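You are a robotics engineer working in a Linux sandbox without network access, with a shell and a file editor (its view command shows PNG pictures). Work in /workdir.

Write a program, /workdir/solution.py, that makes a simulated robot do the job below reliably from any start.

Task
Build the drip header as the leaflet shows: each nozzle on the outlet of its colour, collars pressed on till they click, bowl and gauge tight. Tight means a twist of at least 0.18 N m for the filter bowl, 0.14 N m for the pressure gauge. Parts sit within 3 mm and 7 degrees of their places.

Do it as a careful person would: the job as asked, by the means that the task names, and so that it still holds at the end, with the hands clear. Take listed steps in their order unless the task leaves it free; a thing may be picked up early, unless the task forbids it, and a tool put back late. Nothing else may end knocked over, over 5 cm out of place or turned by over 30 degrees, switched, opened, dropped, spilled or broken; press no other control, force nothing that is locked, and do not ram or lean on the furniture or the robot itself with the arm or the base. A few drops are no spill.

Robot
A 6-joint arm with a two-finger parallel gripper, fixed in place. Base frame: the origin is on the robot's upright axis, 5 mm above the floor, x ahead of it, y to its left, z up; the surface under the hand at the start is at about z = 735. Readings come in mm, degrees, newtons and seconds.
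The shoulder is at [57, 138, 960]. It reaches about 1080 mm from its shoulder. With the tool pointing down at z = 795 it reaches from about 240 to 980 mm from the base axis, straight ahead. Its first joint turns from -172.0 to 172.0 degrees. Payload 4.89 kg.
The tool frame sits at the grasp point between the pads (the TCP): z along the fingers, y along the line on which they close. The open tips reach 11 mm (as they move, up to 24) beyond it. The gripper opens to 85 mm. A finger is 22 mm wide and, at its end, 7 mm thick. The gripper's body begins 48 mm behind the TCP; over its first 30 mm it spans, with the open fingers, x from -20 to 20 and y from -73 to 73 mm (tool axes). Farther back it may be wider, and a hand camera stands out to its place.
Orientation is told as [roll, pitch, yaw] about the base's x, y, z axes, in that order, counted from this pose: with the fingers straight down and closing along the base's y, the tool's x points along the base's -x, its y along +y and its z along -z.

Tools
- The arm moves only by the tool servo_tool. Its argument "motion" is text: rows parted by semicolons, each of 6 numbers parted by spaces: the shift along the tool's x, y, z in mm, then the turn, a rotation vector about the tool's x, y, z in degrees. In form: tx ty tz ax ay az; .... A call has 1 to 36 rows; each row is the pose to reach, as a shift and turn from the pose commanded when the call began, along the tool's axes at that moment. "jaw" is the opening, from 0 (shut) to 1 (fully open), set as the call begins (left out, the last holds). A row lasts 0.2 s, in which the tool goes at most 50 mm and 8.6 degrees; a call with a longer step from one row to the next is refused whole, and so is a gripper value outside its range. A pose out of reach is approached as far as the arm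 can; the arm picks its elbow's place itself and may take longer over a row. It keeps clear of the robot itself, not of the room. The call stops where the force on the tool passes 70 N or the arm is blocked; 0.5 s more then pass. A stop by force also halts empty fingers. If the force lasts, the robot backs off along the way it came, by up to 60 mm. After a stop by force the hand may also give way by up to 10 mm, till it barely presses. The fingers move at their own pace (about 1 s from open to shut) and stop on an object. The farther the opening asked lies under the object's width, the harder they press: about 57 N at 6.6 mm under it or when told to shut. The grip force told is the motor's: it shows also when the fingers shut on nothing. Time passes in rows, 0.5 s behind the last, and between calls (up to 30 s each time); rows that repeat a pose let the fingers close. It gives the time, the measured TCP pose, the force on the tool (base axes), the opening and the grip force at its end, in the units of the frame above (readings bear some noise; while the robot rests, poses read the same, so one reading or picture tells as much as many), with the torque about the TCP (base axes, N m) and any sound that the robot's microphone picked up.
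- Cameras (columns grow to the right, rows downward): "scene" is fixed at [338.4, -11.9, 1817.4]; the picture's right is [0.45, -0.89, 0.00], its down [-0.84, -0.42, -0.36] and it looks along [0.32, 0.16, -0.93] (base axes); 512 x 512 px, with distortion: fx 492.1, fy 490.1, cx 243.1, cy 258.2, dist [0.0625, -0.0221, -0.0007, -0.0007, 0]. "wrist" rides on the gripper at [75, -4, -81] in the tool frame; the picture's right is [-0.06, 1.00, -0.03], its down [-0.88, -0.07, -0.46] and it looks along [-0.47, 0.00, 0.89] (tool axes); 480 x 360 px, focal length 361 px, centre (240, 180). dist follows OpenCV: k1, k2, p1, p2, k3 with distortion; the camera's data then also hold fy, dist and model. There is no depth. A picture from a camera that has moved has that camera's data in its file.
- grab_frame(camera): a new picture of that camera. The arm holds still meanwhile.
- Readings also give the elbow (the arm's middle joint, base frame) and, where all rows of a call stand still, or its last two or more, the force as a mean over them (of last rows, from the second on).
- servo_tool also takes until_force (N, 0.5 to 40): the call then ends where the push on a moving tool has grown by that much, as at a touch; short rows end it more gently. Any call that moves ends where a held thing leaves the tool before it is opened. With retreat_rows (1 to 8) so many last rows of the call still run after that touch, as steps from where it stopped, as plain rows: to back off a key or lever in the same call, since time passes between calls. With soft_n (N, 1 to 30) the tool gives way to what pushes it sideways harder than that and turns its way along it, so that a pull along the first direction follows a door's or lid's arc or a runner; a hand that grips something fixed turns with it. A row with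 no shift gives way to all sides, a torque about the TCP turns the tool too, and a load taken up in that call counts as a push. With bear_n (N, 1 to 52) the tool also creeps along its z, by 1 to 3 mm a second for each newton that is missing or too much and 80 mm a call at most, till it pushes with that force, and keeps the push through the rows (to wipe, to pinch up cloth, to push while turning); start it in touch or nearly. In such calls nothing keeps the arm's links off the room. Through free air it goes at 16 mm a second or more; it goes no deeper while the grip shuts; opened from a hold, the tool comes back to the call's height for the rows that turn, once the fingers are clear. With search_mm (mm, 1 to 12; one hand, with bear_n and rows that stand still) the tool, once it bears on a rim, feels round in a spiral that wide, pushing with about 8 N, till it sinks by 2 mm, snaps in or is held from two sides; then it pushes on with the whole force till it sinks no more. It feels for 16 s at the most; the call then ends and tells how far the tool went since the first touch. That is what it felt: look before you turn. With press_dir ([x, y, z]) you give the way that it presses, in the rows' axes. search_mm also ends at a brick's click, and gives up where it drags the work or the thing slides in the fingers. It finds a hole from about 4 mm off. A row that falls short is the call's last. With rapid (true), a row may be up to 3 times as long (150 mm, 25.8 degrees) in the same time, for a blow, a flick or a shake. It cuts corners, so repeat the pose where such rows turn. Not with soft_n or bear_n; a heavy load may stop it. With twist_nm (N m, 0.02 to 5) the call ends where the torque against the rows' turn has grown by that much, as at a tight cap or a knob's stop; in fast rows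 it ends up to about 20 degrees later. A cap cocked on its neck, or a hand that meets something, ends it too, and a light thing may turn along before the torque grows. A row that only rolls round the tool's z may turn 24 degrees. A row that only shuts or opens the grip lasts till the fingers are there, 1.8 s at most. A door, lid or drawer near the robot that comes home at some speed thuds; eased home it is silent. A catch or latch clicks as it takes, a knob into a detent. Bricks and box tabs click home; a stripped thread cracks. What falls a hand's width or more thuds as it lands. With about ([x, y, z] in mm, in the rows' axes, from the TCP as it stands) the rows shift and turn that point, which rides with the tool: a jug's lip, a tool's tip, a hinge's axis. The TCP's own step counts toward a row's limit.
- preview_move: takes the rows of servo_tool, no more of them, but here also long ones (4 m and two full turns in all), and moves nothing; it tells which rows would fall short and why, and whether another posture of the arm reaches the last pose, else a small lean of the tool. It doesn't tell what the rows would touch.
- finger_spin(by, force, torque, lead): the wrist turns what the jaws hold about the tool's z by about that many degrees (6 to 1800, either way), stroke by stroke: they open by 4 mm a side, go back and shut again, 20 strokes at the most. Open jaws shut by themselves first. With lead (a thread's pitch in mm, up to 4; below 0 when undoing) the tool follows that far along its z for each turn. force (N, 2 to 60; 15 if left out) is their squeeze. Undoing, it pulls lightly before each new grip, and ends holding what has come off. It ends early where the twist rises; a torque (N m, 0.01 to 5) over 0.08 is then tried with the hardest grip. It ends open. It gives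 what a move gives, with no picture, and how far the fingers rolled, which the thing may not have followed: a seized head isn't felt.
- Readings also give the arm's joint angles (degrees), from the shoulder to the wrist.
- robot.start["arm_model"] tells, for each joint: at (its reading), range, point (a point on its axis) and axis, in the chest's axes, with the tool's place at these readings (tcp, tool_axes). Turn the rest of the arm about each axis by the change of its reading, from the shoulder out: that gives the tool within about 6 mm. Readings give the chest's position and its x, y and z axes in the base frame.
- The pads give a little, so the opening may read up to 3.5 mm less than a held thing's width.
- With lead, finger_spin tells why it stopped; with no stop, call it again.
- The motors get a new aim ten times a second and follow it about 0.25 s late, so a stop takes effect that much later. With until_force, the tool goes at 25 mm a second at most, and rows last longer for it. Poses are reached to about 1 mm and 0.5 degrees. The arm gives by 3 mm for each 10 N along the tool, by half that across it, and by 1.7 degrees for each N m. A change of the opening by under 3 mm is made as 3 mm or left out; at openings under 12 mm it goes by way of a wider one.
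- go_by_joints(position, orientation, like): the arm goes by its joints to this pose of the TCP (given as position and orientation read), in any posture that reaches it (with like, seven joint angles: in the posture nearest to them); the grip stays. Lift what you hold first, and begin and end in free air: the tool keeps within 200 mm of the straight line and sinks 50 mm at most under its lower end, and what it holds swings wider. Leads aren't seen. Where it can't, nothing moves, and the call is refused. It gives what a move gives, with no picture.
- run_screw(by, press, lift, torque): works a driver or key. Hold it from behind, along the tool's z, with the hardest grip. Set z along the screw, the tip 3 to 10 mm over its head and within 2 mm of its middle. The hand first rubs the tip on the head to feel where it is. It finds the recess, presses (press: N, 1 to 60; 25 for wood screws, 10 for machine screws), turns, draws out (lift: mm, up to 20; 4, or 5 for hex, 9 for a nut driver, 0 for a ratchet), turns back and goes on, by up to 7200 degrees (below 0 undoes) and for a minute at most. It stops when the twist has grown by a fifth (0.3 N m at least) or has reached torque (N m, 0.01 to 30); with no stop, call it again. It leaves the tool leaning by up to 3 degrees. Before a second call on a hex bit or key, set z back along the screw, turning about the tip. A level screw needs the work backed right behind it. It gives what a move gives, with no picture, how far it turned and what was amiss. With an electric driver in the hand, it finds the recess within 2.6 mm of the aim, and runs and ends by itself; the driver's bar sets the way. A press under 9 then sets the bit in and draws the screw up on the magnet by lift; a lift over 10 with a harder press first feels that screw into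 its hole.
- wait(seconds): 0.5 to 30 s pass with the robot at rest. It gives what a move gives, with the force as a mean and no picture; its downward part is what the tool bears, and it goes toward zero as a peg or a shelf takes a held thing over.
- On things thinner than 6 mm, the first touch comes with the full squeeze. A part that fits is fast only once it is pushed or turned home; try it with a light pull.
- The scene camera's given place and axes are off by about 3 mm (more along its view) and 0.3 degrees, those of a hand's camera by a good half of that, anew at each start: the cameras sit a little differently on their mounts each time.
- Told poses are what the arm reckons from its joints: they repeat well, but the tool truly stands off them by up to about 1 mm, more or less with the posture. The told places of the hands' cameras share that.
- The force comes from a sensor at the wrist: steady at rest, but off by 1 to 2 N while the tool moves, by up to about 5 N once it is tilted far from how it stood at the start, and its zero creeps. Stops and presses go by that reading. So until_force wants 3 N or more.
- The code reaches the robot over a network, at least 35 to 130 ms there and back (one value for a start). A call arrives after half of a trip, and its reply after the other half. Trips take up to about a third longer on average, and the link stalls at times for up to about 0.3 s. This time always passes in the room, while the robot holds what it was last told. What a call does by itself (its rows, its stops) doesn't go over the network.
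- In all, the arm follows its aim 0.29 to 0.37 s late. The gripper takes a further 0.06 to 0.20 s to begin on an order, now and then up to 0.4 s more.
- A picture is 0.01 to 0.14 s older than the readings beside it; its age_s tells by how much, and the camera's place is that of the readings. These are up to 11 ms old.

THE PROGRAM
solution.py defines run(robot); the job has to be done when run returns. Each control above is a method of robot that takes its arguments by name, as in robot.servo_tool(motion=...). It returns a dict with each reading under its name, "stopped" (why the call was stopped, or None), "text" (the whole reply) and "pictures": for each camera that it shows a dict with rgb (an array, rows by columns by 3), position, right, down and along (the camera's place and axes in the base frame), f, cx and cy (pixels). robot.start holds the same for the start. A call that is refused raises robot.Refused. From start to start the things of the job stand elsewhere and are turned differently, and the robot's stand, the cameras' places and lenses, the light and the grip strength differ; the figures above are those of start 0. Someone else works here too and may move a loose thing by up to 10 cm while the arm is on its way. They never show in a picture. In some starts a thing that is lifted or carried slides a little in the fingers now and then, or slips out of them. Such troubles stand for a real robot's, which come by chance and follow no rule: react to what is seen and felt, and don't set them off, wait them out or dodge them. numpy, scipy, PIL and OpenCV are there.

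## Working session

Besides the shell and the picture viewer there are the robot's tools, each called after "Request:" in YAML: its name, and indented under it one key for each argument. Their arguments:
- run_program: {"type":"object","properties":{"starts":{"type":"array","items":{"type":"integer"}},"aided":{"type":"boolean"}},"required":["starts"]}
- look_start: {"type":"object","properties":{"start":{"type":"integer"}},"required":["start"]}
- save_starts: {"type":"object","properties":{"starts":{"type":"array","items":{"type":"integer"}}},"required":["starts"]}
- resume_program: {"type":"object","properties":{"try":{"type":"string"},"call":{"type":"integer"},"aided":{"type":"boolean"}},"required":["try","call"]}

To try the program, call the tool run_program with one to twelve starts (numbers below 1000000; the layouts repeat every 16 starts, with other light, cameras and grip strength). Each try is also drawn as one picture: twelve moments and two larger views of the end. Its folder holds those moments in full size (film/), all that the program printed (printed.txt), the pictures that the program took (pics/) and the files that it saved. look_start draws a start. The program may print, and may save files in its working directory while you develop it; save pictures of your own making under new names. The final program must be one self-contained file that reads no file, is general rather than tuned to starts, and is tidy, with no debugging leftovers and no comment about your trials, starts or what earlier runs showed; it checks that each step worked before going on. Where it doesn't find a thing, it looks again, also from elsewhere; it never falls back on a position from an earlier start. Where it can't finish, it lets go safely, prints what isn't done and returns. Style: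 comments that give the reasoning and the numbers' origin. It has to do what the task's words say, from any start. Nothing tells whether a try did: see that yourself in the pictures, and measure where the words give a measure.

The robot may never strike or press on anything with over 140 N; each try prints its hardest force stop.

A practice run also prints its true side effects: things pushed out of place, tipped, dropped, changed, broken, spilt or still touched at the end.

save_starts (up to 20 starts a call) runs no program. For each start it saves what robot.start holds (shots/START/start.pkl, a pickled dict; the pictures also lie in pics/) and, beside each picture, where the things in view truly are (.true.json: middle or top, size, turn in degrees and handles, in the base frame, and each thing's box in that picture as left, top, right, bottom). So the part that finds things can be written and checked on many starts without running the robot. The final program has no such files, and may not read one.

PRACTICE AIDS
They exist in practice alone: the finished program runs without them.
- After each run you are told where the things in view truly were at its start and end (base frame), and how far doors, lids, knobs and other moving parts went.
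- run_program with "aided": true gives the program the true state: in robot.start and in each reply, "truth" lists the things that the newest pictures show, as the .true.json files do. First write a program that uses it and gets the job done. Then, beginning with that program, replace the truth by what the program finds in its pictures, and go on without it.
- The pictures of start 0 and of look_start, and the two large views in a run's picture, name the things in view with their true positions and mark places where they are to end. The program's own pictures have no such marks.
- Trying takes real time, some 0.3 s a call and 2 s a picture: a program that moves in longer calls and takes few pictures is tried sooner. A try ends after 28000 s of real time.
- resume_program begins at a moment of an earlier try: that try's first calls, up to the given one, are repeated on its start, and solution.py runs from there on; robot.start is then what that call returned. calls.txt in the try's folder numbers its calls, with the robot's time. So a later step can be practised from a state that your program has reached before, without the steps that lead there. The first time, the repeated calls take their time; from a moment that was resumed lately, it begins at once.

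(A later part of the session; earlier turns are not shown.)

Request:
run_program:
  starts: [1,2,3,4,6,7,8,9,11,12,13,14]
  aided: true

```text
start 1: the program ran to its end; ended at 486 s after 248 calls; force stops 0; side effects: none; picture: runs/016_start1/film.png
truly, at the start (base frame, mm): filter cartridge middle [384.0, 586.0, 779.0], turned -93.0 degrees; mesh strainer middle [280.0, 453.0, 772.0], turned -175.0 degrees; red drip nozzle middle [502.0, -181.0, 773.0], turned -53.0 degrees; mesh strainer middle [487.0, 417.0, 772.0], turned -46.0 degrees; yellow drip nozzle middle [578.0, -129.0, 759.0], turned -55.0 degrees; mesh strainer middle [382.0, 440.0, 772.0], turned -132.0 degrees; blue drip nozzle middle [793.0, -222.0, 773.0], turned -119.0 degrees; mesh strainer middle [269.0, 528.0, 764.0], turned 46.0 degrees; green drip nozzle middle [721.0, -66.0, 781.0], turned -4.0 degrees; filter bowl middle [390.0, 524.0, 797.0], turned -99.0 degrees; pressure gauge middle [463.0, 456.0, 772.0], turned -34.0 degrees; locking collar middle [752.0, 157.0, 761.0], turned 128.0 degrees; locking collar middle [813.0, -108.0, 770.0], turned -115.0 degrees; locking collar middle [656.0, 86.0, 770.0], turned -63.0 degrees; locking collar middle [904.0, -143.0, 761.0], turned 79.0 degrees; canning lid middle [243.0, 798.0, 962.0], turned 24.0 degrees
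truly, at the end (base frame, mm): filter cartridge middle [605.0, -291.0, 838.0], turned -146.0 degrees; red drip nozzle middle [502.0, -181.0, 773.0], turned -53.0 degrees; mesh strainer middle [488.0, 417.0, 772.0], turned -46.0 degrees; yellow drip nozzle middle [481.0, -207.0, 759.0], turned 85.0 degrees; mesh strainer middle [382.0, 440.0, 772.0], turned -132.0 degrees; blue drip nozzle middle [793.0, -222.0, 773.0], turned -119.0 degrees; mesh strainer middle [269.0, 528.0, 764.0], turned 46.0 degrees; green drip nozzle middle [721.0, -66.0, 781.0], turned -4.0 degrees; filter bowl middle [605.0, -291.0, 844.0], turned 150.0 degrees; pressure gauge middle [463.0, 456.0, 772.0], turned -34.0 degrees; locking collar middle [752.0, 157.0, 761.0], turned 128.0 degrees; locking collar middle [813.0, -108.0, 770.0], turned -115.0 degrees; locking collar middle [656.0, 86.0, 770.0], turned -63.0 degrees; locking collar middle [904.0, -143.0, 761.0], turned 79.0 degrees; drip header pipe middle [463.0, -308.0, 791.0], turned -173.0 degrees
90 filter bowl: the bowl stopped 3 mm short of its place
119 filter bowl: the header was not found again
140 filter bowl: the header was not found again
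161 filter bowl: the header was not found again
182 filter bowl: the header was not found again
203 filter bowl: the header was not found again
224 filter bowl: the header was not found again
245 filter bowl: the header was not found again
248 Stopped: gave up after 8 attempts
248 Not done: filter bowl, pressure gauge, strainer in the red outlet, strainer in the yellow outlet, strainer in the blue outlet, strainer in the green outlet, red nozzle, yellow nozzle, blue nozzle, green nozzle, collar on the red outlet, collar on the yellow outlet, collar on the blue outlet, collar on the green outlet
248 real 770 cpu 55

start 2: the program ran to its end; ended at 900 s after 370 calls; force stops 0; side effects: none; picture: runs/016_start2/film.png
truly, at the start (base frame, mm): filter cartridge middle [758.0, -78.0, 785.0], turned -159.0 degrees; mesh strainer middle [451.0, 391.0, 769.0], turned 161.0 degrees; red drip nozzle middle [500.0, 435.0, 778.0], turned 170.0 degrees; mesh strainer middle [644.0, 267.0, 769.0], turned -144.0 degrees; yellow drip nozzle middle [652.0, -15.0, 770.0], turned 100.0 degrees; mesh strainer middle [438.0, 607.0, 760.0], turned -51.0 degrees; blue drip nozzle middle [1010.0, -161.0, 755.0], turned 45.0 degrees; mesh strainer middle [546.0, 493.0, 769.0], turned 45.0 degrees; green drip nozzle middle [666.0, -122.0, 770.0], turned 44.0 degrees; filter bowl middle [479.0, 568.0, 779.0], turned 71.0 degrees; pressure gauge middle [330.0, 546.0, 763.0], turned -178.0 degrees; locking collar middle [791.0, 159.0, 766.0], turned -32.0 degrees; locking collar middle [912.0, -176.0, 763.0], turned -103.0 degrees; locking collar middle [909.0, -58.0, 766.0], turned 164.0 degrees; locking collar middle [831.0, 42.0, 766.0], turned 172.0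 degrees
truly, at the end (base frame, mm): filter cartridge middle [527.0, 331.0, 848.0], turned -26.0 degrees; mesh strainer middle [451.0, 391.0, 769.0], turned 161.0 degrees; red drip nozzle middle [500.0, 435.0, 778.0], turned 170.0 degrees; mesh strainer middle [644.0, 267.0, 769.0], turned -144.0 degrees; yellow drip nozzle middle [652.0, -15.0, 770.0], turned 100.0 degrees; mesh strainer middle [438.0, 607.0, 760.0], turned -51.0 degrees; blue drip nozzle middle [1010.0, -161.0, 755.0], turned 45.0 degrees; mesh strainer middle [547.0, 493.0, 769.0], turned 45.0 degrees; green drip nozzle middle [666.0, -122.0, 770.0], turned 44.0 degrees; filter bowl middle [711.0, -267.0, 787.0], turned 141.0 degrees; pressure gauge middle [330.0, 546.0, 763.0], turned -178.0 degrees; locking collar middle [791.0, 159.0, 766.0], turned -32.0 degrees; locking collar middle [913.0, -176.0, 763.0], turned -103.0 degrees; locking collar middle [909.0, -58.0, 766.0], turned 164.0 degrees; locking collar middle [831.0, 42.0, 766.0], turned 172.0 degrees; drip header pipe middle [612.0, 202.0, 798.0], turned -57.0 degrees
112 filter bowl: the bowl stopped 3 mm short of its place
147 filter bowl: the bowl stopped 4 mm short of its place
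183 filter bowl: the bowl stopped 3 mm short of its place
217 filter bowl: the bowl stopped 3 mm short of its place
251 filter bowl: the bowl stopped 3 mm short of its place
287 filter bowl: the bowl stopped 5 mm short of its place
324 filter bowl: the bowl stopped 3 mm short of its place
359 filter bowl: the bowl stopped 5 mm short of its place
370 Stopped: gave up after 8 attempts
370 Not done: filter bowl, pressure gauge, strainer in the red outlet, strainer in the yellow outlet, strainer in the blue outlet, strainer in the green outlet, red nozzle, yellow nozzle, blue nozzle, green nozzle, collar on the red outlet, collar on the yellow outlet, collar on the blue outlet, collar on the green outlet
370 real 1416 cpu 67

start 3: the program ran to its end; ended at 1629 s after 808 calls; force stops 0; side effects: none; picture: runs/016_start3/film.png
truly, at the start (base frame, mm): filter cartridge middle [252.0, 550.0, 787.0], turned -12.0 degrees; mesh strainer middle [137.0, 640.0, 773.0], turned -57.0 degrees; red drip nozzle middle [592.0, 232.0, 773.0], turned 120.0 degrees; mesh strainer middle [166.0, 666.0, 773.0], turned -1.0 degrees; yellow drip nozzle middle [765.0, 222.0, 782.0], turned 60.0 degrees; mesh strainer middle [333.0, 706.0, 773.0], turned -90.0 degrees; blue drip nozzle middle [973.0, 377.0, 759.0], turned 129.0 degrees; mesh strainer middle [334.0, 583.0, 773.0], turned 38.0 degrees; green drip nozzle middle [675.0, 206.0, 759.0], turned -33.0 degrees; filter bowl middle [255.0, 632.0, 782.0], turned 135.0 degrees; pressure gauge middle [363.0, 679.0, 772.0], turned -101.0 degrees; locking collar middle [691.0, 429.0, 771.0], turned 41.0 degrees; locking collar middle [908.0, 219.0, 766.0], turned -10.0 degrees; locking collar middle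 [800.0, 400.0, 771.0], turned 131.0 degrees; locking collar middle [876.0, 364.0, 771.0], turned -73.0 degrees; drip header pipe middle [499.0, 431.0, 799.0], turned -32.0 degrees
truly, at the end (base frame, mm): filter cartridge middle [382.0, 506.0, 845.0], turned 66.0 degrees; red drip nozzle middle [493.0, 437.0, 845.0], turned -110.0 degrees; yellow drip nozzle middle [540.0, 408.0, 845.0], turned -172.0 degrees; blue drip nozzle middle [586.0, 379.0, 845.0], turned -80.0 degrees; green drip nozzle middle [633.0, 350.0, 845.0], turned -165.0 degrees; filter bowl middle [382.0, 506.0, 843.0], turned -15.0 degrees; pressure gauge middle [441.0, 469.0, 823.0], turned 169.0 degrees; locking collar middle [539.0, 408.0, 826.0], turned -166.0 degrees; locking collar middle [493.0, 437.0, 826.0], turned 162.0 degrees; locking collar middle [586.0, 379.0, 826.0], turned -108.0 degrees; locking collar middle [633.0, 350.0, 826.0], turned 54.0 degrees; drip header pipe middle [502.0, 432.0, 799.0], turned -32.0 degrees; drip header board middle [529.0, 471.0, 754.0], turned -32.0 degrees
808 The header is built.
808 real 2327 cpu 82

start 4: the program ran to its end; ended at 1785 s after 875 calls; force stops 0; side effects: none; picture: runs/016_start4/film.png
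truly, at the start (base frame, mm): filter cartridge middle [315.0, 376.0, 745.0], turned -40.0 degrees; mesh strainer middle [356.0, 600.0, 756.0], turned -68.0 degrees; red drip nozzle middle [716.0, 60.0, 756.0], turned 123.0 degrees; mesh strainer middle [290.0, 532.0, 756.0], turned -7.0 degrees; yellow drip nozzle middle [682.0, 21.0, 756.0], turned 47.0 degrees; mesh strainer middle [422.0, 419.0, 756.0], turned 149.0 degrees; blue drip nozzle middle [896.0, 82.0, 765.0], turned -158.0 degrees; mesh strainer middle [617.0, 344.0, 756.0], turned -4.0 degrees; green drip nozzle middle [1004.0, 143.0, 765.0], turned 11.0 degrees; filter bowl middle [332.0, 469.0, 766.0], turned 54.0 degrees; pressure gauge middle [493.0, 558.0, 753.0], turned 142.0 degrees; locking collar middle [809.0, 288.0, 753.0], turned 174.0 degrees; locking collar middle [947.0, 113.0, 753.0], turned 10.0 degrees; locking collar middle [913.0, 243.0, 750.0], turned -68.0 degrees; locking collar middle [992.0, 25.0, 748.0], turned -144.0 degrees
truly, at the end (base frame, mm): filter cartridge middle [484.0, 362.0, 834.0], turned 33.0 degrees; red drip nozzle middle [599.0, 282.0, 834.0], turned -91.0 degrees; yellow drip nozzle middle [648.0, 248.0, 834.0], turned -168.0 degrees; blue drip nozzle middle [697.0, 215.0, 834.0], turned -23.0 degrees; green drip nozzle middle [746.0, 180.0, 834.0], turned 131.0 degrees; filter bowl middle [484.0, 362.0, 832.0], turned 25.0 degrees; pressure gauge middle [546.0, 319.0, 809.0], turned 89.0 degrees; locking collar middle [745.0, 180.0, 813.0], turned -59.0 degrees; locking collar middle [599.0, 282.0, 813.0], turned 144.0 degrees; locking collar middle [697.0, 214.0, 813.0], turned 4.0 degrees; locking collar middle [648.0, 248.0, 813.0], turned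 25.0 degrees; drip header pipe middle [609.0, 275.0, 784.0], turned -35.0 degrees; drip header board middle [639.0, 308.0, 736.0], turned -34.0 degrees
133 filter bowl: the bowl stopped 3 mm short of its place
559 red nozzle: the red nozzle is not where it was seen
875 The header is built.
875 real 2456 cpu 88

start 6: the program did not end by itself; ended at 52 s after 44 calls; force stops 0; side effects: none; picture: runs/016_start6/film.png
truly, at the start (base frame, mm): filter cartridge middle [935.0, 142.0, 778.0], turned -115.0 degrees; mesh strainer middle [491.0, 546.0, 763.0], turned -163.0 degrees; red drip nozzle middle [856.0, 154.0, 772.0], turned 143.0 degrees; mesh strainer middle [262.0, 637.0, 763.0], turned -33.0 degrees; yellow drip nozzle middle [292.0, 555.0, 772.0], turned 145.0 degrees; mesh strainer middle [436.0, 583.0, 763.0], turned -90.0 degrees; blue drip nozzle middle [864.0, 194.0, 772.0], turned -119.0 degrees; mesh strainer middle [291.0, 622.0, 763.0], turned -148.0 degrees; green drip nozzle middle [636.0, 162.0, 763.0], turned -165.0 degrees; filter bowl middle [356.0, 496.0, 768.0], turned -64.0 degrees; pressure gauge middle [358.0, 724.0, 763.0], turned 117.0 degrees; locking collar middle [644.0, 496.0, 761.0], turned 97.0 degrees; locking collar middle [906.0, 251.0, 761.0], turned -123.0 degrees; locking collar middle [992.0, 211.0, 761.0], turned 167.0 degrees; locking collar middle [882.0, 344.0, 761.0], turned 48.0 degrees
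truly, at the end (base frame, mm): filter cartridge middle [935.0, 142.0, 778.0], turned -115.0 degrees; mesh strainer middle [491.0, 546.0, 763.0], turned -163.0 degrees; red drip nozzle middle [856.0, 154.0, 772.0], turned 143.0 degrees; mesh strainer middle [262.0, 637.0, 763.0], turned -33.0 degrees; yellow drip nozzle middle [292.0, 555.0, 772.0], turned 145.0 degrees; mesh strainer middle [436.0, 583.0, 763.0], turned -90.0 degrees; blue drip nozzle middle [864.0, 194.0, 772.0], turned -119.0 degrees; mesh strainer middle [291.0, 622.0, 763.0], turned -148.0 degrees; filter bowl middle [356.0, 496.0, 768.0], turned -64.0 degrees; pressure gauge middle [358.0, 724.0, 763.0], turned 117.0 degrees; locking collar middle [906.0, 251.0, 761.0], turned -123.0 degrees; locking collar middle [992.0, 211.0, 761.0], turned 167.0 degrees; locking collar middle [882.0, 344.0, 761.0], turned 48.0 degrees

start 7: the program ran to its end; ended at 1994 s after 941 calls; force stops 0; side effects: none; picture: runs/016_start7/film.png
truly, at the start (base frame, mm): filter cartridge middle [286.0, 341.0, 744.0], turned -49.0 degrees; red drip nozzle middle [583.0, 47.0, 755.0], turned 72.0 degrees; mesh strainer middle [449.0, 478.0, 755.0], turned 12.0 degrees; yellow drip nozzle middle [699.0, -77.0, 755.0], turned -132.0 degrees; mesh strainer middle [370.0, 406.0, 755.0], turned 116.0 degrees; blue drip nozzle middle [762.0, 97.0, 763.0], turned -61.0 degrees; mesh strainer middle [462.0, 404.0, 755.0], turned 109.0 degrees; green drip nozzle middle [911.0, 23.0, 763.0], turned -136.0 degrees; filter bowl middle [403.0, 536.0, 764.0], turned -51.0 degrees; pressure gauge middle [399.0, 434.0, 754.0], turned 46.0 degrees; locking collar middle [698.0, 263.0, 753.0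], turned -91.0 degrees; locking collar middle [850.0, 61.0, 753.0], turned 8.0 degrees; locking collar middle [962.0, 78.0, 748.0], turned 11.0 degrees; locking collar middle [856.0, 144.0, 753.0], turned -8.0 degrees; drip header pipe middle [538.0, 243.0, 780.0], turned -42.0 degrees; drip header board middle [573.0, 276.0, 737.0], turned -42.0 degrees
truly, at the end (base frame, mm): filter cartridge middle [435.0, 336.0, 824.0], turned -23.0 degrees; red drip nozzle middle [529.0, 253.0, 824.0], turned -159.0 degrees; yellow drip nozzle middle [568.0, 218.0, 824.0], turned 16.0 degrees; blue drip nozzle middle [608.0, 183.0, 824.0], turned 67.0 degrees; green drip nozzle middle [647.0, 149.0, 824.0], turned 2.0 degrees; filter bowl middle [435.0, 336.0, 822.0], turned 34.0 degrees; pressure gauge middle [485.0, 292.0, 803.0], turned 37.0 degrees; locking collar middle [647.0, 149.0, 806.0], turned 30.0 degrees; locking collar middle [529.0, 253.0, 806.0], turned 146.0 degrees; locking collar middle [568.0, 218.0, 806.0], turned 87.0 degrees; locking collar middle [608.0, 183.0, 806.0], turned 124.0 degrees; drip header pipe middle [536.0, 247.0, 780.0], turned -41.0 degrees; drip header board middle [573.0, 277.0, 737.0], turned -42.0 degrees
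truly, parts that move: jar sealer head slides from 0 (shut) to 33 (open) mm: 0.2 at the start, 0.2 to 0.2 on the way, 0.2 at the end
52 filter cartridge: the cartridge is not where it was seen
191 filter bowl: the bowl stopped 2 mm short of its place
529 strainer in the blue outlet: the strainer sits askew in the fingers
609 strainer in the green outlet: the strainer sits askew in the fingers
941 The header is built.
941 real 2766 cpu 116

start 8: the program ran to its end; ended at 1805 s after 890 calls; force stops 0; side effects: none; picture: runs/016_start8/film.png
truly, at the start (base frame, mm): filter cartridge middle [655.0, 164.0, 782.0], turned 78.0 degrees; mesh strainer middle [363.0, 645.0, 767.0], turned -89.0 degrees; red drip nozzle middle [573.0, 147.0, 776.0], turned 33.0 degrees; mesh strainer middle [350.0, 726.0, 752.0], turned 138.0 degrees; yellow drip nozzle middle [438.0, 479.0, 776.0], turned -55.0 degrees; mesh strainer middle [234.0, 488.0, 752.0], turned 141.0 degrees; blue drip nozzle middle [889.0, 91.0, 754.0], turned 47.0 degrees; mesh strainer middle [166.0, 659.0, 767.0], turned -167.0 degrees; green drip nozzle middle [690.0, 105.0, 776.0], turned 148.0 degrees; filter bowl middle [273.0, 611.0, 777.0], turned -135.0 degrees; pressure gauge middle [366.0, 579.0, 767.0], turned -11.0 degrees; locking collar middle [646.0, 340.0, 765.0], turned -78.0 degrees; locking collar middle [773.0, 138.0, 765.0], turned -128.0 degrees; locking collar middle [774.0, 37.0, 761.0], turned -112.0 degrees; locking collar middle [710.0, 298.0, 762.0], turned 117.0 degrees; drip header pipe middle [443.0, 362.0, 794.0], turned -48.0 degrees
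truly, at the end (base frame, mm): filter cartridge middle [351.0, 470.0, 841.0], turned -171.0 degrees; red drip nozzle middle [438.0, 371.0, 841.0], turned 143.0 degrees; yellow drip nozzle middle [475.0, 329.0, 841.0], turned 29.0 degrees; blue drip nozzle middle [511.0, 288.0, 841.0], turned -124.0 degrees; green drip nozzle middle [549.0, 246.0, 841.0], turned -91.0 degrees; filter bowl middle [350.0, 469.0, 839.0], turned -95.0 degrees; pressure gauge middle [397.0, 417.0, 818.0], turned -104.0 degrees; locking collar middle [512.0, 288.0, 821.0], turned 24.0 degrees; locking collar middle [438.0, 371.0, 821.0], turned -4.0 degrees; locking collar middle [475.0, 329.0, 821.0], turned 71.0 degrees; locking collar middle [549.0, 246.0, 821.0], turned -167.0 degrees; drip header pipe middle [445.0, 363.0, 794.0], turned -48.0 degrees; drip header board middle [483.0, 392.0, 748.0], turned -48.0 degrees
206 pressure gauge: the gauge is not where it was seen
584 blue nozzle: the arm was stopped on its way: stopped in row 9: the held thing left the tool; the commanded pose is now the measured one
890 The header is built.
890 real 2462 cpu 102

start 9: the program ran to its end; ended at 886 s after 360 calls; force stops 0; side effects: none; picture: runs/016_start9/film.png
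truly, at the start (base frame, mm): filter cartridge middle [156.0, 545.0, 761.0], turned -27.0 degrees; mesh strainer middle [477.0, 513.0, 746.0], turned 136.0 degrees; red drip nozzle middle [642.0, -64.0, 755.0], turned -146.0 degrees; mesh strainer middle [241.0, 555.0, 746.0], turned 118.0 degrees; yellow drip nozzle middle [741.0, 27.0, 764.0], turned 115.0 degrees; mesh strainer middle [257.0, 456.0, 755.0], turned -39.0 degrees; blue drip nozzle middle [851.0, -117.0, 755.0], turned -127.0 degrees; mesh strainer middle [341.0, 453.0, 755.0], turned 41.0 degrees; green drip nozzle middle [573.0, 38.0, 755.0], turned -137.0 degrees; filter bowl middle [322.0, 596.0, 760.0], turned 131.0 degrees; pressure gauge middle [574.0, 319.0, 755.0], turned 122.0 degrees; locking collar middle [755.0, 226.0, 748.0], turned 144.0 degrees; locking collar middle [772.0, 144.0, 753.0], turned -105.0 degrees; locking collar middle [785.0, 1.0, 753.0], turned 140.0 degrees; locking collar middle [820.0, 130.0, 753.0], turned 152.0 degrees; drip header pipe middle [540.0, 225.0, 781.0], turned -46.0 degrees
truly, at the end (base frame, mm): filter cartridge middle [446.0, 342.0, 827.0], turned 20.0 degrees; mesh strainer middle [477.0, 513.0, 746.0], turned 136.0 degrees; red drip nozzle middle [642.0, -64.0, 755.0], turned -146.0 degrees; mesh strainer middle [241.0, 555.0, 746.0], turned 118.0 degrees; yellow drip nozzle middle [742.0, 27.0, 764.0], turned 115.0 degrees; mesh strainer middle [257.0, 456.0, 755.0], turned -39.0 degrees; blue drip nozzle middle [851.0, -117.0, 755.0], turned -127.0 degrees; mesh strainer middle [341.0, 453.0, 755.0], turned 41.0 degrees; green drip nozzle middle [573.0, 38.0, 755.0], turned -137.0 degrees; filter bowl middle [706.0, -202.0, 770.0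], turned -144.0 degrees; pressure gauge middle [574.0, 319.0, 755.0], turned 122.0 degrees; locking collar middle [755.0, 227.0, 748.0], turned 145.0 degrees; locking collar middle [772.0, 144.0, 753.0], turned -105.0 degrees; locking collar middle [785.0, 1.0, 753.0], turned 140.0 degrees; locking collar middle [820.0, 130.0, 753.0], turned 152.0 degrees; drip header pipe middle [540.0, 237.0, 781.0], turned -48.0 degrees
113 filter bowl: the bowl stopped 4 mm short of its place
147 filter bowl: the bowl stopped 5 mm short of its place
180 filter bowl: the bowl stopped 4 mm short of its place
215 filter bowl: the bowl stopped 5 mm short of its place
252 filter bowl: the bowl stopped 4 mm short of its place
283 filter bowl: the bowl stopped 4 mm short of its place
318 filter bowl: the bowl stopped 5 mm short of its place
351 filter bowl: the bowl stopped 4 mm short of its place
360 Stopped: gave up after 8 attempts
360 Not done: filter bowl, pressure gauge, strainer in the red outlet, strainer in the yellow outlet, strainer in the blue outlet, strainer in the green outlet, red nozzle, yellow nozzle, blue nozzle, green nozzle, collar on the red outlet, collar on the yellow outlet, collar on the blue outlet, collar on the green outlet
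360 real 1468 cpu 69

start 11: the program ran to its end; ended at 612 s after 304 calls; force stops 0; side effects: none; picture: runs/016_start11/film.png
truly, at the start (base frame, mm): filter cartridge middle [811.0, -207.0, 775.0], turned -106.0 degrees; mesh strainer middle [560.0, 474.0, 759.0], turned 120.0 degrees; red drip nozzle middle [722.0, -186.0, 760.0], turned -15.0 degrees; mesh strainer middle [515.0, 545.0, 759.0], turned -21.0 degrees; yellow drip nozzle middle [866.0, -121.0, 769.0], turned 142.0 degrees; mesh strainer middle [612.0, 498.0, 743.0], turned -57.0 degrees; blue drip nozzle middle [518.0, 441.0, 769.0], turned -51.0 degrees; mesh strainer middle [574.0, 364.0, 759.0], turned -171.0 degrees; green drip nozzle middle [689.0, -90.0, 760.0], turned -52.0 degrees; filter bowl middle [422.0, 521.0, 764.0], turned -170.0 degrees; pressure gauge middle [639.0, 293.0, 758.0], turned -168.0 degrees; locking collar middle [790.0, 88.0, 756.0], turned -29.0 degrees; locking collar middle [927.0, -44.0, 756.0], turned 38.0 degrees; locking collar middle [985.0, -162.0, 756.0], turned -83.0 degrees; locking collar middle [850.0, -271.0, 753.0], turned 140.0 degrees; drip header pipe middle [645.0, 132.0, 789.0], turned -57.0 degrees
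truly, at the end (base frame, mm): filter cartridge middle [515.0, 324.0, 840.0], turned 36.0 degrees; mesh strainer middle [560.0, 474.0, 759.0], turned 120.0 degrees; red drip nozzle middle [722.0, -186.0, 760.0], turned -15.0 degrees; mesh strainer middle [515.0, 545.0, 759.0], turned -21.0 degrees; yellow drip nozzle middle [867.0, -121.0, 769.0], turned 142.0 degrees; mesh strainer middle [612.0, 498.0, 743.0], turned -57.0 degrees; blue drip nozzle middle [518.0, 441.0, 769.0], turned -51.0 degrees; mesh strainer middle [574.0, 364.0, 759.0], turned -171.0 degrees; green drip nozzle middle [689.0, -90.0, 760.0], turned -52.0 degrees; filter bowl middle [300.0, 443.0, 777.0], turned 92.0 degrees; pressure gauge middle [639.0, 293.0, 758.0], turned -168.0 degrees; locking collar middle [790.0, 88.0, 756.0], turned -29.0 degrees; locking collar middle [927.0, -44.0, 756.0], turned 38.0 degrees; locking collar middle [985.0, -162.0, 756.0], turned -83.0 degrees; locking collar middle [850.0, -271.0, 753.0], turned 140.0 degrees; drip header pipe middle [603.0, 193.0, 789.0], turned -56.0 degrees
112 filter bowl: the arm was stopped on its way: stopped in row 6: the held thing left the tool; the commanded pose is now the measured one
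134 filter bowl: the arm was stopped on its way: stopped in row 6: the held thing left the tool; the commanded pose is now the measured one
140 filter bowl: the bowl has left the fingers
170 filter bowl: the arm was stopped on its way: stopped in row 6: the held thing left the tool; the commanded pose is now the measured one
198 filter bowl: the arm was stopped on its way: stopped in row 4: the held thing left the tool; the commanded pose is now the measured one
229 filter bowl: the header is not where it was seen
265 filter bowl: the bowl stopped 3 mm short of its place
294 filter bowl: the bowl stopped 3 mm short of its place
304 Stopped: gave up after 8 attempts
304 Not done: filter bowl, pressure gauge, strainer in the red outlet, strainer in the yellow outlet, strainer in the blue outlet, strainer in the green outlet, red nozzle, yellow nozzle, blue nozzle, green nozzle, collar on the red outlet, collar on the yellow outlet, collar on the blue outlet, collar on the green outlet
304 real 984 cpu 85

start 12: the program ran to its end; ended at 744 s after 327 calls; force stops 0; side effects: none; picture: runs/016_start12/film.png
truly, at the start (base frame, mm): filter cartridge middle [219.0, 539.0, 774.0], turned 78.0 degrees; mesh strainer middle [180.0, 469.0, 758.0], turned -85.0 degrees; red drip nozzle middle [638.0, -43.0, 768.0], turned 168.0 degrees; mesh strainer middle [295.0, 626.0, 758.0], turned 60.0 degrees; yellow drip nozzle middle [752.0, -76.0, 768.0], turned 24.0 degrees; mesh strainer middle [302.0, 540.0, 767.0], turned 31.0 degrees; blue drip nozzle middle [1000.0, 46.0, 768.0], turned -45.0 degrees; mesh strainer middle [412.0, 408.0, 767.0], turned -55.0 degrees; green drip nozzle middle [639.0, 40.0, 768.0], turned -39.0 degrees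; filter bowl middle [264.0, 424.0, 775.0], turned -67.0 degrees; pressure gauge middle [457.0, 513.0, 761.0], turned 70.0 degrees; locking collar middle [620.0, 312.0, 765.0], turned -8.0 degrees; locking collar middle [857.0, 138.0, 765.0], turned -146.0 degrees; locking collar middle [779.0, 131.0, 765.0], turned -157.0 degrees; locking collar middle [944.0, -16.0, 756.0], turned 44.0 degrees; drip header pipe middle [558.0, 237.0, 795.0], turned -39.0 degrees
truly, at the end (base frame, mm): filter cartridge middle [435.0, 325.0, 843.0], turned 150.0 degrees; mesh strainer middle [180.0, 469.0, 758.0], turned -85.0 degrees; red drip nozzle middle [638.0, -43.0, 768.0], turned 168.0 degrees; mesh strainer middle [295.0, 626.0, 758.0], turned 60.0 degrees; yellow drip nozzle middle [752.0, -76.0, 768.0], turned 24.0 degrees; mesh strainer middle [303.0, 540.0, 767.0], turned 31.0 degrees; blue drip nozzle middle [1000.0, 46.0, 768.0], turned -45.0 degrees; mesh strainer middle [412.0, 408.0, 767.0], turned -55.0 degrees; green drip nozzle middle [639.0, 40.0, 768.0], turned -39.0 degrees; filter bowl middle [492.0, 60.0, 784.0], turned 160.0 degrees; pressure gauge middle [457.0, 513.0, 761.0], turned 70.0 degrees; locking collar middle [621.0, 312.0, 765.0], turned -8.0 degrees; locking collar middle [857.0, 138.0, 765.0], turned -146.0 degrees; locking collar middle [779.0, 131.0, 765.0], turned -157.0 degrees; locking collar middle [944.0, -16.0, 756.0], turned 44.0 degrees; drip header pipe middle [551.0, 236.0, 795.0], turned -38.0 degrees
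112 filter bowl: the bowl stopped 3 mm short of its place
144 filter bowl: the bowl stopped 3 mm short of its place
174 filter bowl: the bowl stopped 2 mm short of its place
192 filter bowl: the bowl is not where it was seen
224 filter bowl: the bowl stopped 3 mm short of its place
255 filter bowl: the bowl stopped 3 mm short of its place
286 filter bowl: the bowl stopped 3 mm short of its place
318 filter bowl: the bowl stopped 3 mm short of its place
327 Stopped: gave up after 8 attempts
327 Not done: filter bowl, pressure gauge, strainer in the red outlet, strainer in the yellow outlet, strainer in the blue outlet, strainer in the green outlet, red nozzle, yellow nozzle, blue nozzle, green nozzle, collar on the red outlet, collar on the yellow outlet, collar on the blue outlet, collar on the green outlet
327 real 1088 cpu 67

start 13: the program ran to its end; ended at 1733 s after 848 calls; force stops 0; side effects: none; picture: runs/016_start13/film.png
truly, at the start (base frame, mm): filter cartridge middle [422.0, 690.0, 775.0], turned -72.0 degrees; mesh strainer middle [366.0, 553.0, 761.0], turned -13.0 degrees; red drip nozzle middle [841.0, 215.0, 769.0], turned -77.0 degrees; mesh strainer middle [248.0, 614.0, 761.0], turned -119.0 degrees; yellow drip nozzle middle [800.0, 216.0, 769.0], turned 34.0 degrees; mesh strainer middle [481.0, 645.0, 761.0], turned 75.0 degrees; blue drip nozzle middle [963.0, 332.0, 747.0], turned -33.0 degrees; mesh strainer middle [363.0, 503.0, 761.0], turned -8.0 degrees; green drip nozzle middle [758.0, 179.0, 769.0], turned 45.0 degrees; filter bowl middle [325.0, 680.0, 770.0], turned 171.0 degrees; pressure gauge middle [288.0, 608.0, 760.0], turned 94.0 degrees; locking collar middle [675.0, 433.0, 758.0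], turned -146.0 degrees; locking collar middle [855.0, 80.0, 754.0], turned -154.0 degrees; locking collar middle [998.0, 219.0, 758.0], turned 19.0 degrees; locking collar middle [925.0, 99.0, 758.0], turned 175.0 degrees; canning lid middle [109.0, 903.0, 951.0], turned 15.0 degrees
truly, at the end (base frame, mm): filter cartridge middle [485.0, 470.0, 834.0], turned 7.0 degrees; red drip nozzle middle [587.0, 384.0, 834.0], turned 43.0 degrees; yellow drip nozzle middle [630.0, 349.0, 834.0], turned 154.0 degrees; blue drip nozzle middle [673.0, 313.0, 834.0], turned 6.0 degrees; green drip nozzle middle [717.0, 276.0, 834.0], turned 174.0 degrees; filter bowl middle [485.0, 470.0, 832.0], turned 145.0 degrees; pressure gauge middle [540.0, 424.0, 811.0], turned -73.0 degrees; locking collar middle [673.0, 312.0, 815.0], turned -9.0 degrees; locking collar middle [587.0, 384.0, 815.0], turned -57.0 degrees; locking collar middle [716.0, 276.0, 815.0], turned 141.0 degrees; locking collar middle [630.0, 348.0, 815.0], turned 54.0 degrees; drip header pipe middle [595.0, 378.0, 788.0], turned -40.0 degrees; drip header board middle [629.0, 410.0, 742.0], turned -39.0 degrees
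117 filter bowl: the bowl stopped 3 mm short of its place
669 collar on the yellow outlet: the arm was stopped on its way: stopped in row 12: the held thing left the tool; the commanded pose is now the measured one
848 The header is built.
848 real 2535 cpu 94

start 14: the program ran to its end; ended at 810 s after 347 calls; force stops 0; side effects: none; picture: runs/016_start14/film.png
truly, at the start (base frame, mm): filter cartridge middle [188.0, 460.0, 771.0], turned -26.0 degrees; mesh strainer middle [423.0, 517.0, 763.0], turned -173.0 degrees; red drip nozzle middle [825.0, 134.0, 773.0], turned -36.0 degrees; mesh strainer middle [548.0, 388.0, 763.0], turned -86.0 degrees; yellow drip nozzle middle [785.0, 18.0, 764.0], turned 168.0 degrees; mesh strainer middle [304.0, 413.0, 763.0], turned 121.0 degrees; blue drip nozzle middle [852.0, -8.0, 764.0], turned -118.0 degrees; mesh strainer middle [449.0, 463.0, 763.0], turned -129.0 degrees; green drip nozzle middle [778.0, 157.0, 773.0], turned 95.0 degrees; filter bowl middle [325.0, 591.0, 772.0], turned 57.0 degrees; pressure gauge middle [223.0, 499.0, 763.0], turned 32.0 degrees; locking collar middle [660.0, 416.0, 756.0], turned 40.0 degrees; locking collar middle [979.0, 168.0, 761.0], turned 69.0 degrees; locking collar middle [815.0, 276.0, 761.0], turned -7.0 degrees; locking collar middle [913.0, 46.0, 761.0], turned -27.0 degrees; drip header pipe middle [569.0, 287.0, 793.0], turned -33.0 degrees
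truly, at the end (base frame, mm): filter cartridge middle [434.0, 366.0, 844.0], turned 52.0 degrees; mesh strainer middle [423.0, 517.0, 763.0], turned -173.0 degrees; red drip nozzle middle [825.0, 134.0, 773.0], turned -36.0 degrees; mesh strainer middle [548.0, 388.0, 763.0], turned -86.0 degrees; yellow drip nozzle middle [785.0, 18.0, 764.0], turned 168.0 degrees; mesh strainer middle [304.0, 413.0, 763.0], turned 121.0 degrees; blue drip nozzle middle [852.0, -8.0, 764.0], turned -118.0 degrees; mesh strainer middle [449.0, 463.0, 763.0], turned -129.0 degrees; green drip nozzle middle [778.0, 157.0, 773.0], turned 95.0 degrees; filter bowl middle [649.0, 23.0, 781.0], turned 46.0 degrees; pressure gauge middle [223.0, 499.0, 763.0], turned 32.0 degrees; locking collar middle [660.0, 417.0, 756.0], turned 40.0 degrees; locking collar middle [979.0, 168.0, 761.0], turned 69.0 degrees; locking collar middle [815.0, 276.0, 761.0], turned -7.0 degrees; locking collar middle [913.0, 46.0, 761.0], turned -27.0 degrees; drip header pipe middle [567.0, 283.0, 793.0], turned -32.0 degrees
113 filter bowl: the bowl stopped 4 mm short of its place
144 filter bowl: the bowl stopped 4 mm short of its place
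175 filter bowl: the bowl stopped 4 mm short of its place
207 filter bowl: the bowl stopped 4 mm short of its place
238 filter bowl: the bowl stopped 4 mm short of its place
272 filter bowl: the bowl stopped 5 mm short of its place
305 filter bowl: the bowl stopped 4 mm short of its place
338 filter bowl: the bowl stopped 4 mm short of its place
347 Stopped: gave up after 8 attempts
347 Not done: filter bowl, pressure gauge, strainer in the red outlet, strainer in the yellow outlet, strainer in the blue outlet, strainer in the green outlet, red nozzle, yellow nozzle, blue nozzle, green nozzle, collar on the red outlet, collar on the yellow outlet, collar on the blue outlet, collar on the green outlet
347 real 1192 cpu 67
```

```bash
cd /workdir
free -m; nproc; ls -la runs/016_start6; cat runs/016_start6/printed.txt | tail; tail -2 runs/016_start6/log.txt; dmesg 2>/dev/null | tail -5; awk '$1>=80 && $1<=96' runs/016_start1/log.txt | sed "s/'//g" | cut -c1-190
```

```text
               total        used        free      shared  buff/cache   available
Mem:            3984         313        3722          13         144        3670
Swap:              0           0           0
2
total 1264
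drwxr-xr-x  4 agent agent    4096 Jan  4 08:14 .
drwxr-xr-x 22 agent agent    4096 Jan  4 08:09 ..
-rw-r--r--  1 agent agent     909 Jan  1  1970 calls.txt
drwxr-xr-x  2 agent agent    4096 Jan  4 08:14 film
-rw-r--r--  1 agent agent 1165745 Jan  1  1970 film.png
-rw-r--r--  1 agent agent    2906 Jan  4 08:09 log.txt
drwxr-xr-x  2 agent agent    4096 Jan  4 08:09 pics
-rw-r--r--  1 agent agent       0 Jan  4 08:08 printed.txt
-rw-r--r--  1 agent agent  100220 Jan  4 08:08 solution.py
43 survey/_sweep/look  t 51.7 [273.4, 672.6, 981.5] F [0.4, -0.6, 0.1] Tz 0.0 gap 85.1 0.1 
44 PIC survey/_sweep/look/view
80 PIC put_on/fetch/pick/view
81 put_on/fetch/pick/withdraw  t 145.9 [389.5, 524.7, 876.6] F [0.9, 0.2, -0.9] Tz 0.0 gap 38.7 26.7 
82 put_on/line_up/travel  t 150.7 [443.4, 274.0, 965.4] F [0.3, 0.3, -0.4] Tz 0.02 gap 38.7 26.2 
83 PIC put_on/line_up/view
84 put_on/line_up/settle  t 152.8 [443.5, 274.1, 965.5] F [0.2, 0.2, -0.4] Tz 0.02 gap 38.7 25.9 
85 put_on/lower/sink/feel {until_force: 5.0} t 157.8 [443.5, 274.3, 925.7] F [0.4, 0.2, 0.2] Tz 0.02 gap 38.7 26.7 
86 put_on/lower/sink/feel {until_force: 5.0} t 162.9 [443.6, 274.3, 887.7] F [-0.7, -0.4, 0.1] Tz 0.02 gap 38.7 26.8 stopped in row 20: the force on the tool changed by as much as was ask
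87 put_on/lower/stay {bear_n: 8} t 165.0 [443.6, 274.3, 887.7] F [-1.7, -0.7, 8.0] Tz 0.03 gap 38.7 27.1 
88 put_on/lower/stay {bear_n: 8, search_mm: 3} t 182.2 [441.0, 274.9, 887.3] F [3.4, -8.6, 9.5] Tz 0.01 gap 38.7 26.3 
89 put_on/lower/ease_off  t 183.6 [441.0, 276.1, 887.0] F [3.7, -6.5, 1.9] Tz -0.03 gap 38.7 25.9 
90 put_on/lower/withdraw  t 186.4 [439.3, 277.2, 963.9] F [1.0, -1.6, -18.8] Tz 0.02 gap 38.4 22.3 
91 free_hand/set_down/travel  t 191.5 [554.4, -122.8, 989.9] F [-0.4, -3.0, -19.7] Tz 0.27 gap 39.7 28.0 
92 free_hand/set_down/travel  t 195.7 [611.0, -295.2, 859.9] F [2.2, -0.6, 9.0] Tz -0.01 gap 38.1 20.6 
93 PIC free_hand/set_down/view
94 free_hand/set_down/travel  t 198.9 [607.0, -291.8, 862.9] F [2.2, 4.5, 17.6] Tz -0.02 gap 38.1 21.0 
95 PIC free_hand/set_down/view
96 free_hand/set_down/sink/feel {until_force: 4} t 200.6 [605.8, -292.5, 863.1] F [-4.4, -1.1, -8.6] Tz 0.04 gap 38.1 21.1 stopped in row 3: the force on the tool changed by as much as was a
```

```bash
cd /workdir && awk '($1>=103 && $1<=113) || ($1>=126 && $1<=141)' runs/016_start11/log.txt | sed "s/'//g" | cut -c1-190
```

```text
103 PIC put_on/fetch/pick/view
104 put_on/fetch/pick/withdraw  t 188.6 [299.8, 443.8, 857.3] F [-0.1, 0.0, -1.0] Tz -0.02 gap 43.2 18.6 
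105 put_on/line_up/travel  t 192.8 [559.4, 264.1, 966.3] F [-0.6, -0.3, -0.7] Tz -0.01 gap 43.2 18.6 
106 PIC put_on/line_up/view
107 put_on/lower/sink/feel {until_force: 5.0} t 197.9 [559.8, 264.3, 926.5] F [0.1, -0.3, -0.5] Tz 0.01 gap 43.2 18.3 
108 put_on/lower/sink/feel {until_force: 5.0} t 203.1 [559.2, 263.7, 886.3] F [-0.1, -0.2, -0.2] Tz 0.01 gap 43.2 18.6 
109 put_on/lower/sink/feel {until_force: 5.0} t 204.6 [558.6, 264.2, 882.1] F [-0.1, -0.1, 0.3] Tz 0.02 gap 43.2 18.4 stopped in row 4: the force on the tool changed by as much as was aske
110 put_on/lower/stay {bear_n: 8} t 206.5 [558.7, 264.2, 882.1] F [-1.7, -0.6, 7.4] Tz 0.02 gap 43.2 18.4 
111 put_on/lower/stay {bear_n: 8, search_mm: 3} t 211.7 [558.1, 265.9, 881.5] F [-2.9, 3.0, -0.3] Tz -0.01 gap 42.9 17.5 stopped in row 5: it sank and bears again, or is held from two sides;
112 put_on/lower/withdraw  t 213.7 [559.1, 264.1, 936.9] F [-0.4, 0.0, -0.3] Tz -0.02 gap 40.0 0.1 stopped in row 6: the held thing left the tool; the commanded pose is 
113 free_hand/stay  t 216.5 [558.9, 263.9, 936.9] F [-0.2, -0.1, -0.3] Tz -0.02 gap 40.0 0.0 
126 PIC find_on_header/view_header/two_looks/look/view
127 put_on/fetch/pick/jaw/stay {jaw: 0.78} t 251.6 [545.8, 216.3, 960.0] F [0.3, 0.3, -0.3] Tz -0.01 gap 66.4 0.0 
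128 put_on/fetch/pick/travel  t 254.0 [557.3, 266.3, 927.0] F [-0.2, -0.1, -0.1] Tz 0.0 gap 66.4 0.1 
129 PIC put_on/fetch/pick/view
130 put_on/fetch/pick/feel {until_force: 6.0} t 260.2 [557.9, 266.2, 881.9] F [-0.2, 0.1, 0.1] Tz 0.0 gap 66.4 0.0 
131 put_on/fetch/pick/shut_on/jaw/stay {jaw: 0.47} t 262.3 [558.0, 265.8, 882.1] F [2.9, 0.0, 0.1] Tz 0.03 gap 42.4 18.5 
132 PIC put_on/fetch/pick/view
133 put_on/fetch/pick/withdraw  t 264.7 [557.1, 265.9, 926.8] F [-0.5, 0.0, -19.0] Tz -0.05 gap 43.2 21.1 
134 put_on/line_up/travel  t 266.7 [557.2, 267.3, 966.8] F [0.0, -0.1, 0.0] Tz 0.01 gap 43.2 1.7 stopped in row 6: the held thing left the tool; the commanded pose is 
135 free_hand/ease_off  t 267.9 [557.2, 267.3, 972.5] F [-0.2, 0.2, -0.4] Tz -0.01 gap 39.7 0.0 
136 free_hand/ease_off  t 269.2 [557.5, 267.4, 978.3] F [-0.3, -0.2, -0.8] Tz -0.02 gap 39.7 0.0 
137 free_hand/ease_off  t 270.4 [557.4, 267.4, 983.6] F [-0.2, -0.2, -0.5] Tz -0.03 gap 39.7 0.0 
138 free_hand/ease_off  t 271.7 [557.0, 267.1, 989.1] F [-0.3, 0.6, -0.4] Tz -0.01 gap 39.7 0.1 
139 free_hand/set_down/travel  t 275.7 [299.7, 442.6, 837.2] F [-0.1, -0.3, -0.1] Tz 0.0 gap 39.7 0.1 
140 PIC free_hand/set_down/view
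141 free_hand/stay  t 278.9 [299.8, 442.6, 837.5] F [0.0, -0.2, -0.1] Tz 0.01 gap 39.7 0.1 
```

```bash
cd /workdir && wc -l src/*.py && cat build.sh && ls
```

```text
src/d_world, e_find (find_header, calibrate, board_colour, find_board, find_leaflet, find_parts) work offline on all 11 sets (e10.py = test; survey ~18s, local look ~1.3s). Label text gives weak phantom strainers (0.35-0.4).
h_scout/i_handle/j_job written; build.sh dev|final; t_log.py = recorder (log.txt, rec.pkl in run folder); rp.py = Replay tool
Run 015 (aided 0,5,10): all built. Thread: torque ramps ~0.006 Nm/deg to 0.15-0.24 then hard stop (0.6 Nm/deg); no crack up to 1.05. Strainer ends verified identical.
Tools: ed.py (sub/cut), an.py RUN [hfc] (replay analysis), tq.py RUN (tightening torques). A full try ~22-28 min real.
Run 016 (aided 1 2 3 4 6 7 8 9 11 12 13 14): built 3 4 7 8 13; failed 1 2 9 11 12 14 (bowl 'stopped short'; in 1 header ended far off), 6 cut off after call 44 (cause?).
  163 src/a_head.py
  271 src/b_shapes.py
  249 src/c_vision.py
  143 src/d_world.py
  218 src/e_find.py
  173 src/f_arm.py
  174 src/g_plan.py
  149 src/h_scout.py
  156 src/i_handle.py
  255 src/j_job.py
 1951 total
# build.sh [dev]: sol.py = clean program; solution.py = sol.py (+ recorder with "dev")
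cd /workdir; cat src/[a-z]_*.py > sol.py
if [ "$1" = dev ]; then cat sol.py t_log.py > solution.py; elif [ "$1" = final ]; then cp sol.py solution.py; fi
an.py
build.sh
data
dev.py
dv.py
e1.py
e10.py
e11.py
e12.py
e2.py
e3.py
e4.py
e5.py
e6.py
e7.py
e8.py
e9.py
ed.py
lib0.py
mont.py
pics
ringfit.py
rp.py
runs
shots
show_truth.py
showrec.py
sol.py
solution.py
src
start0
t_collect.py
t_log.py
t_mech.py
t_pos.py
tab.py
tq.py
v
x1.py
```

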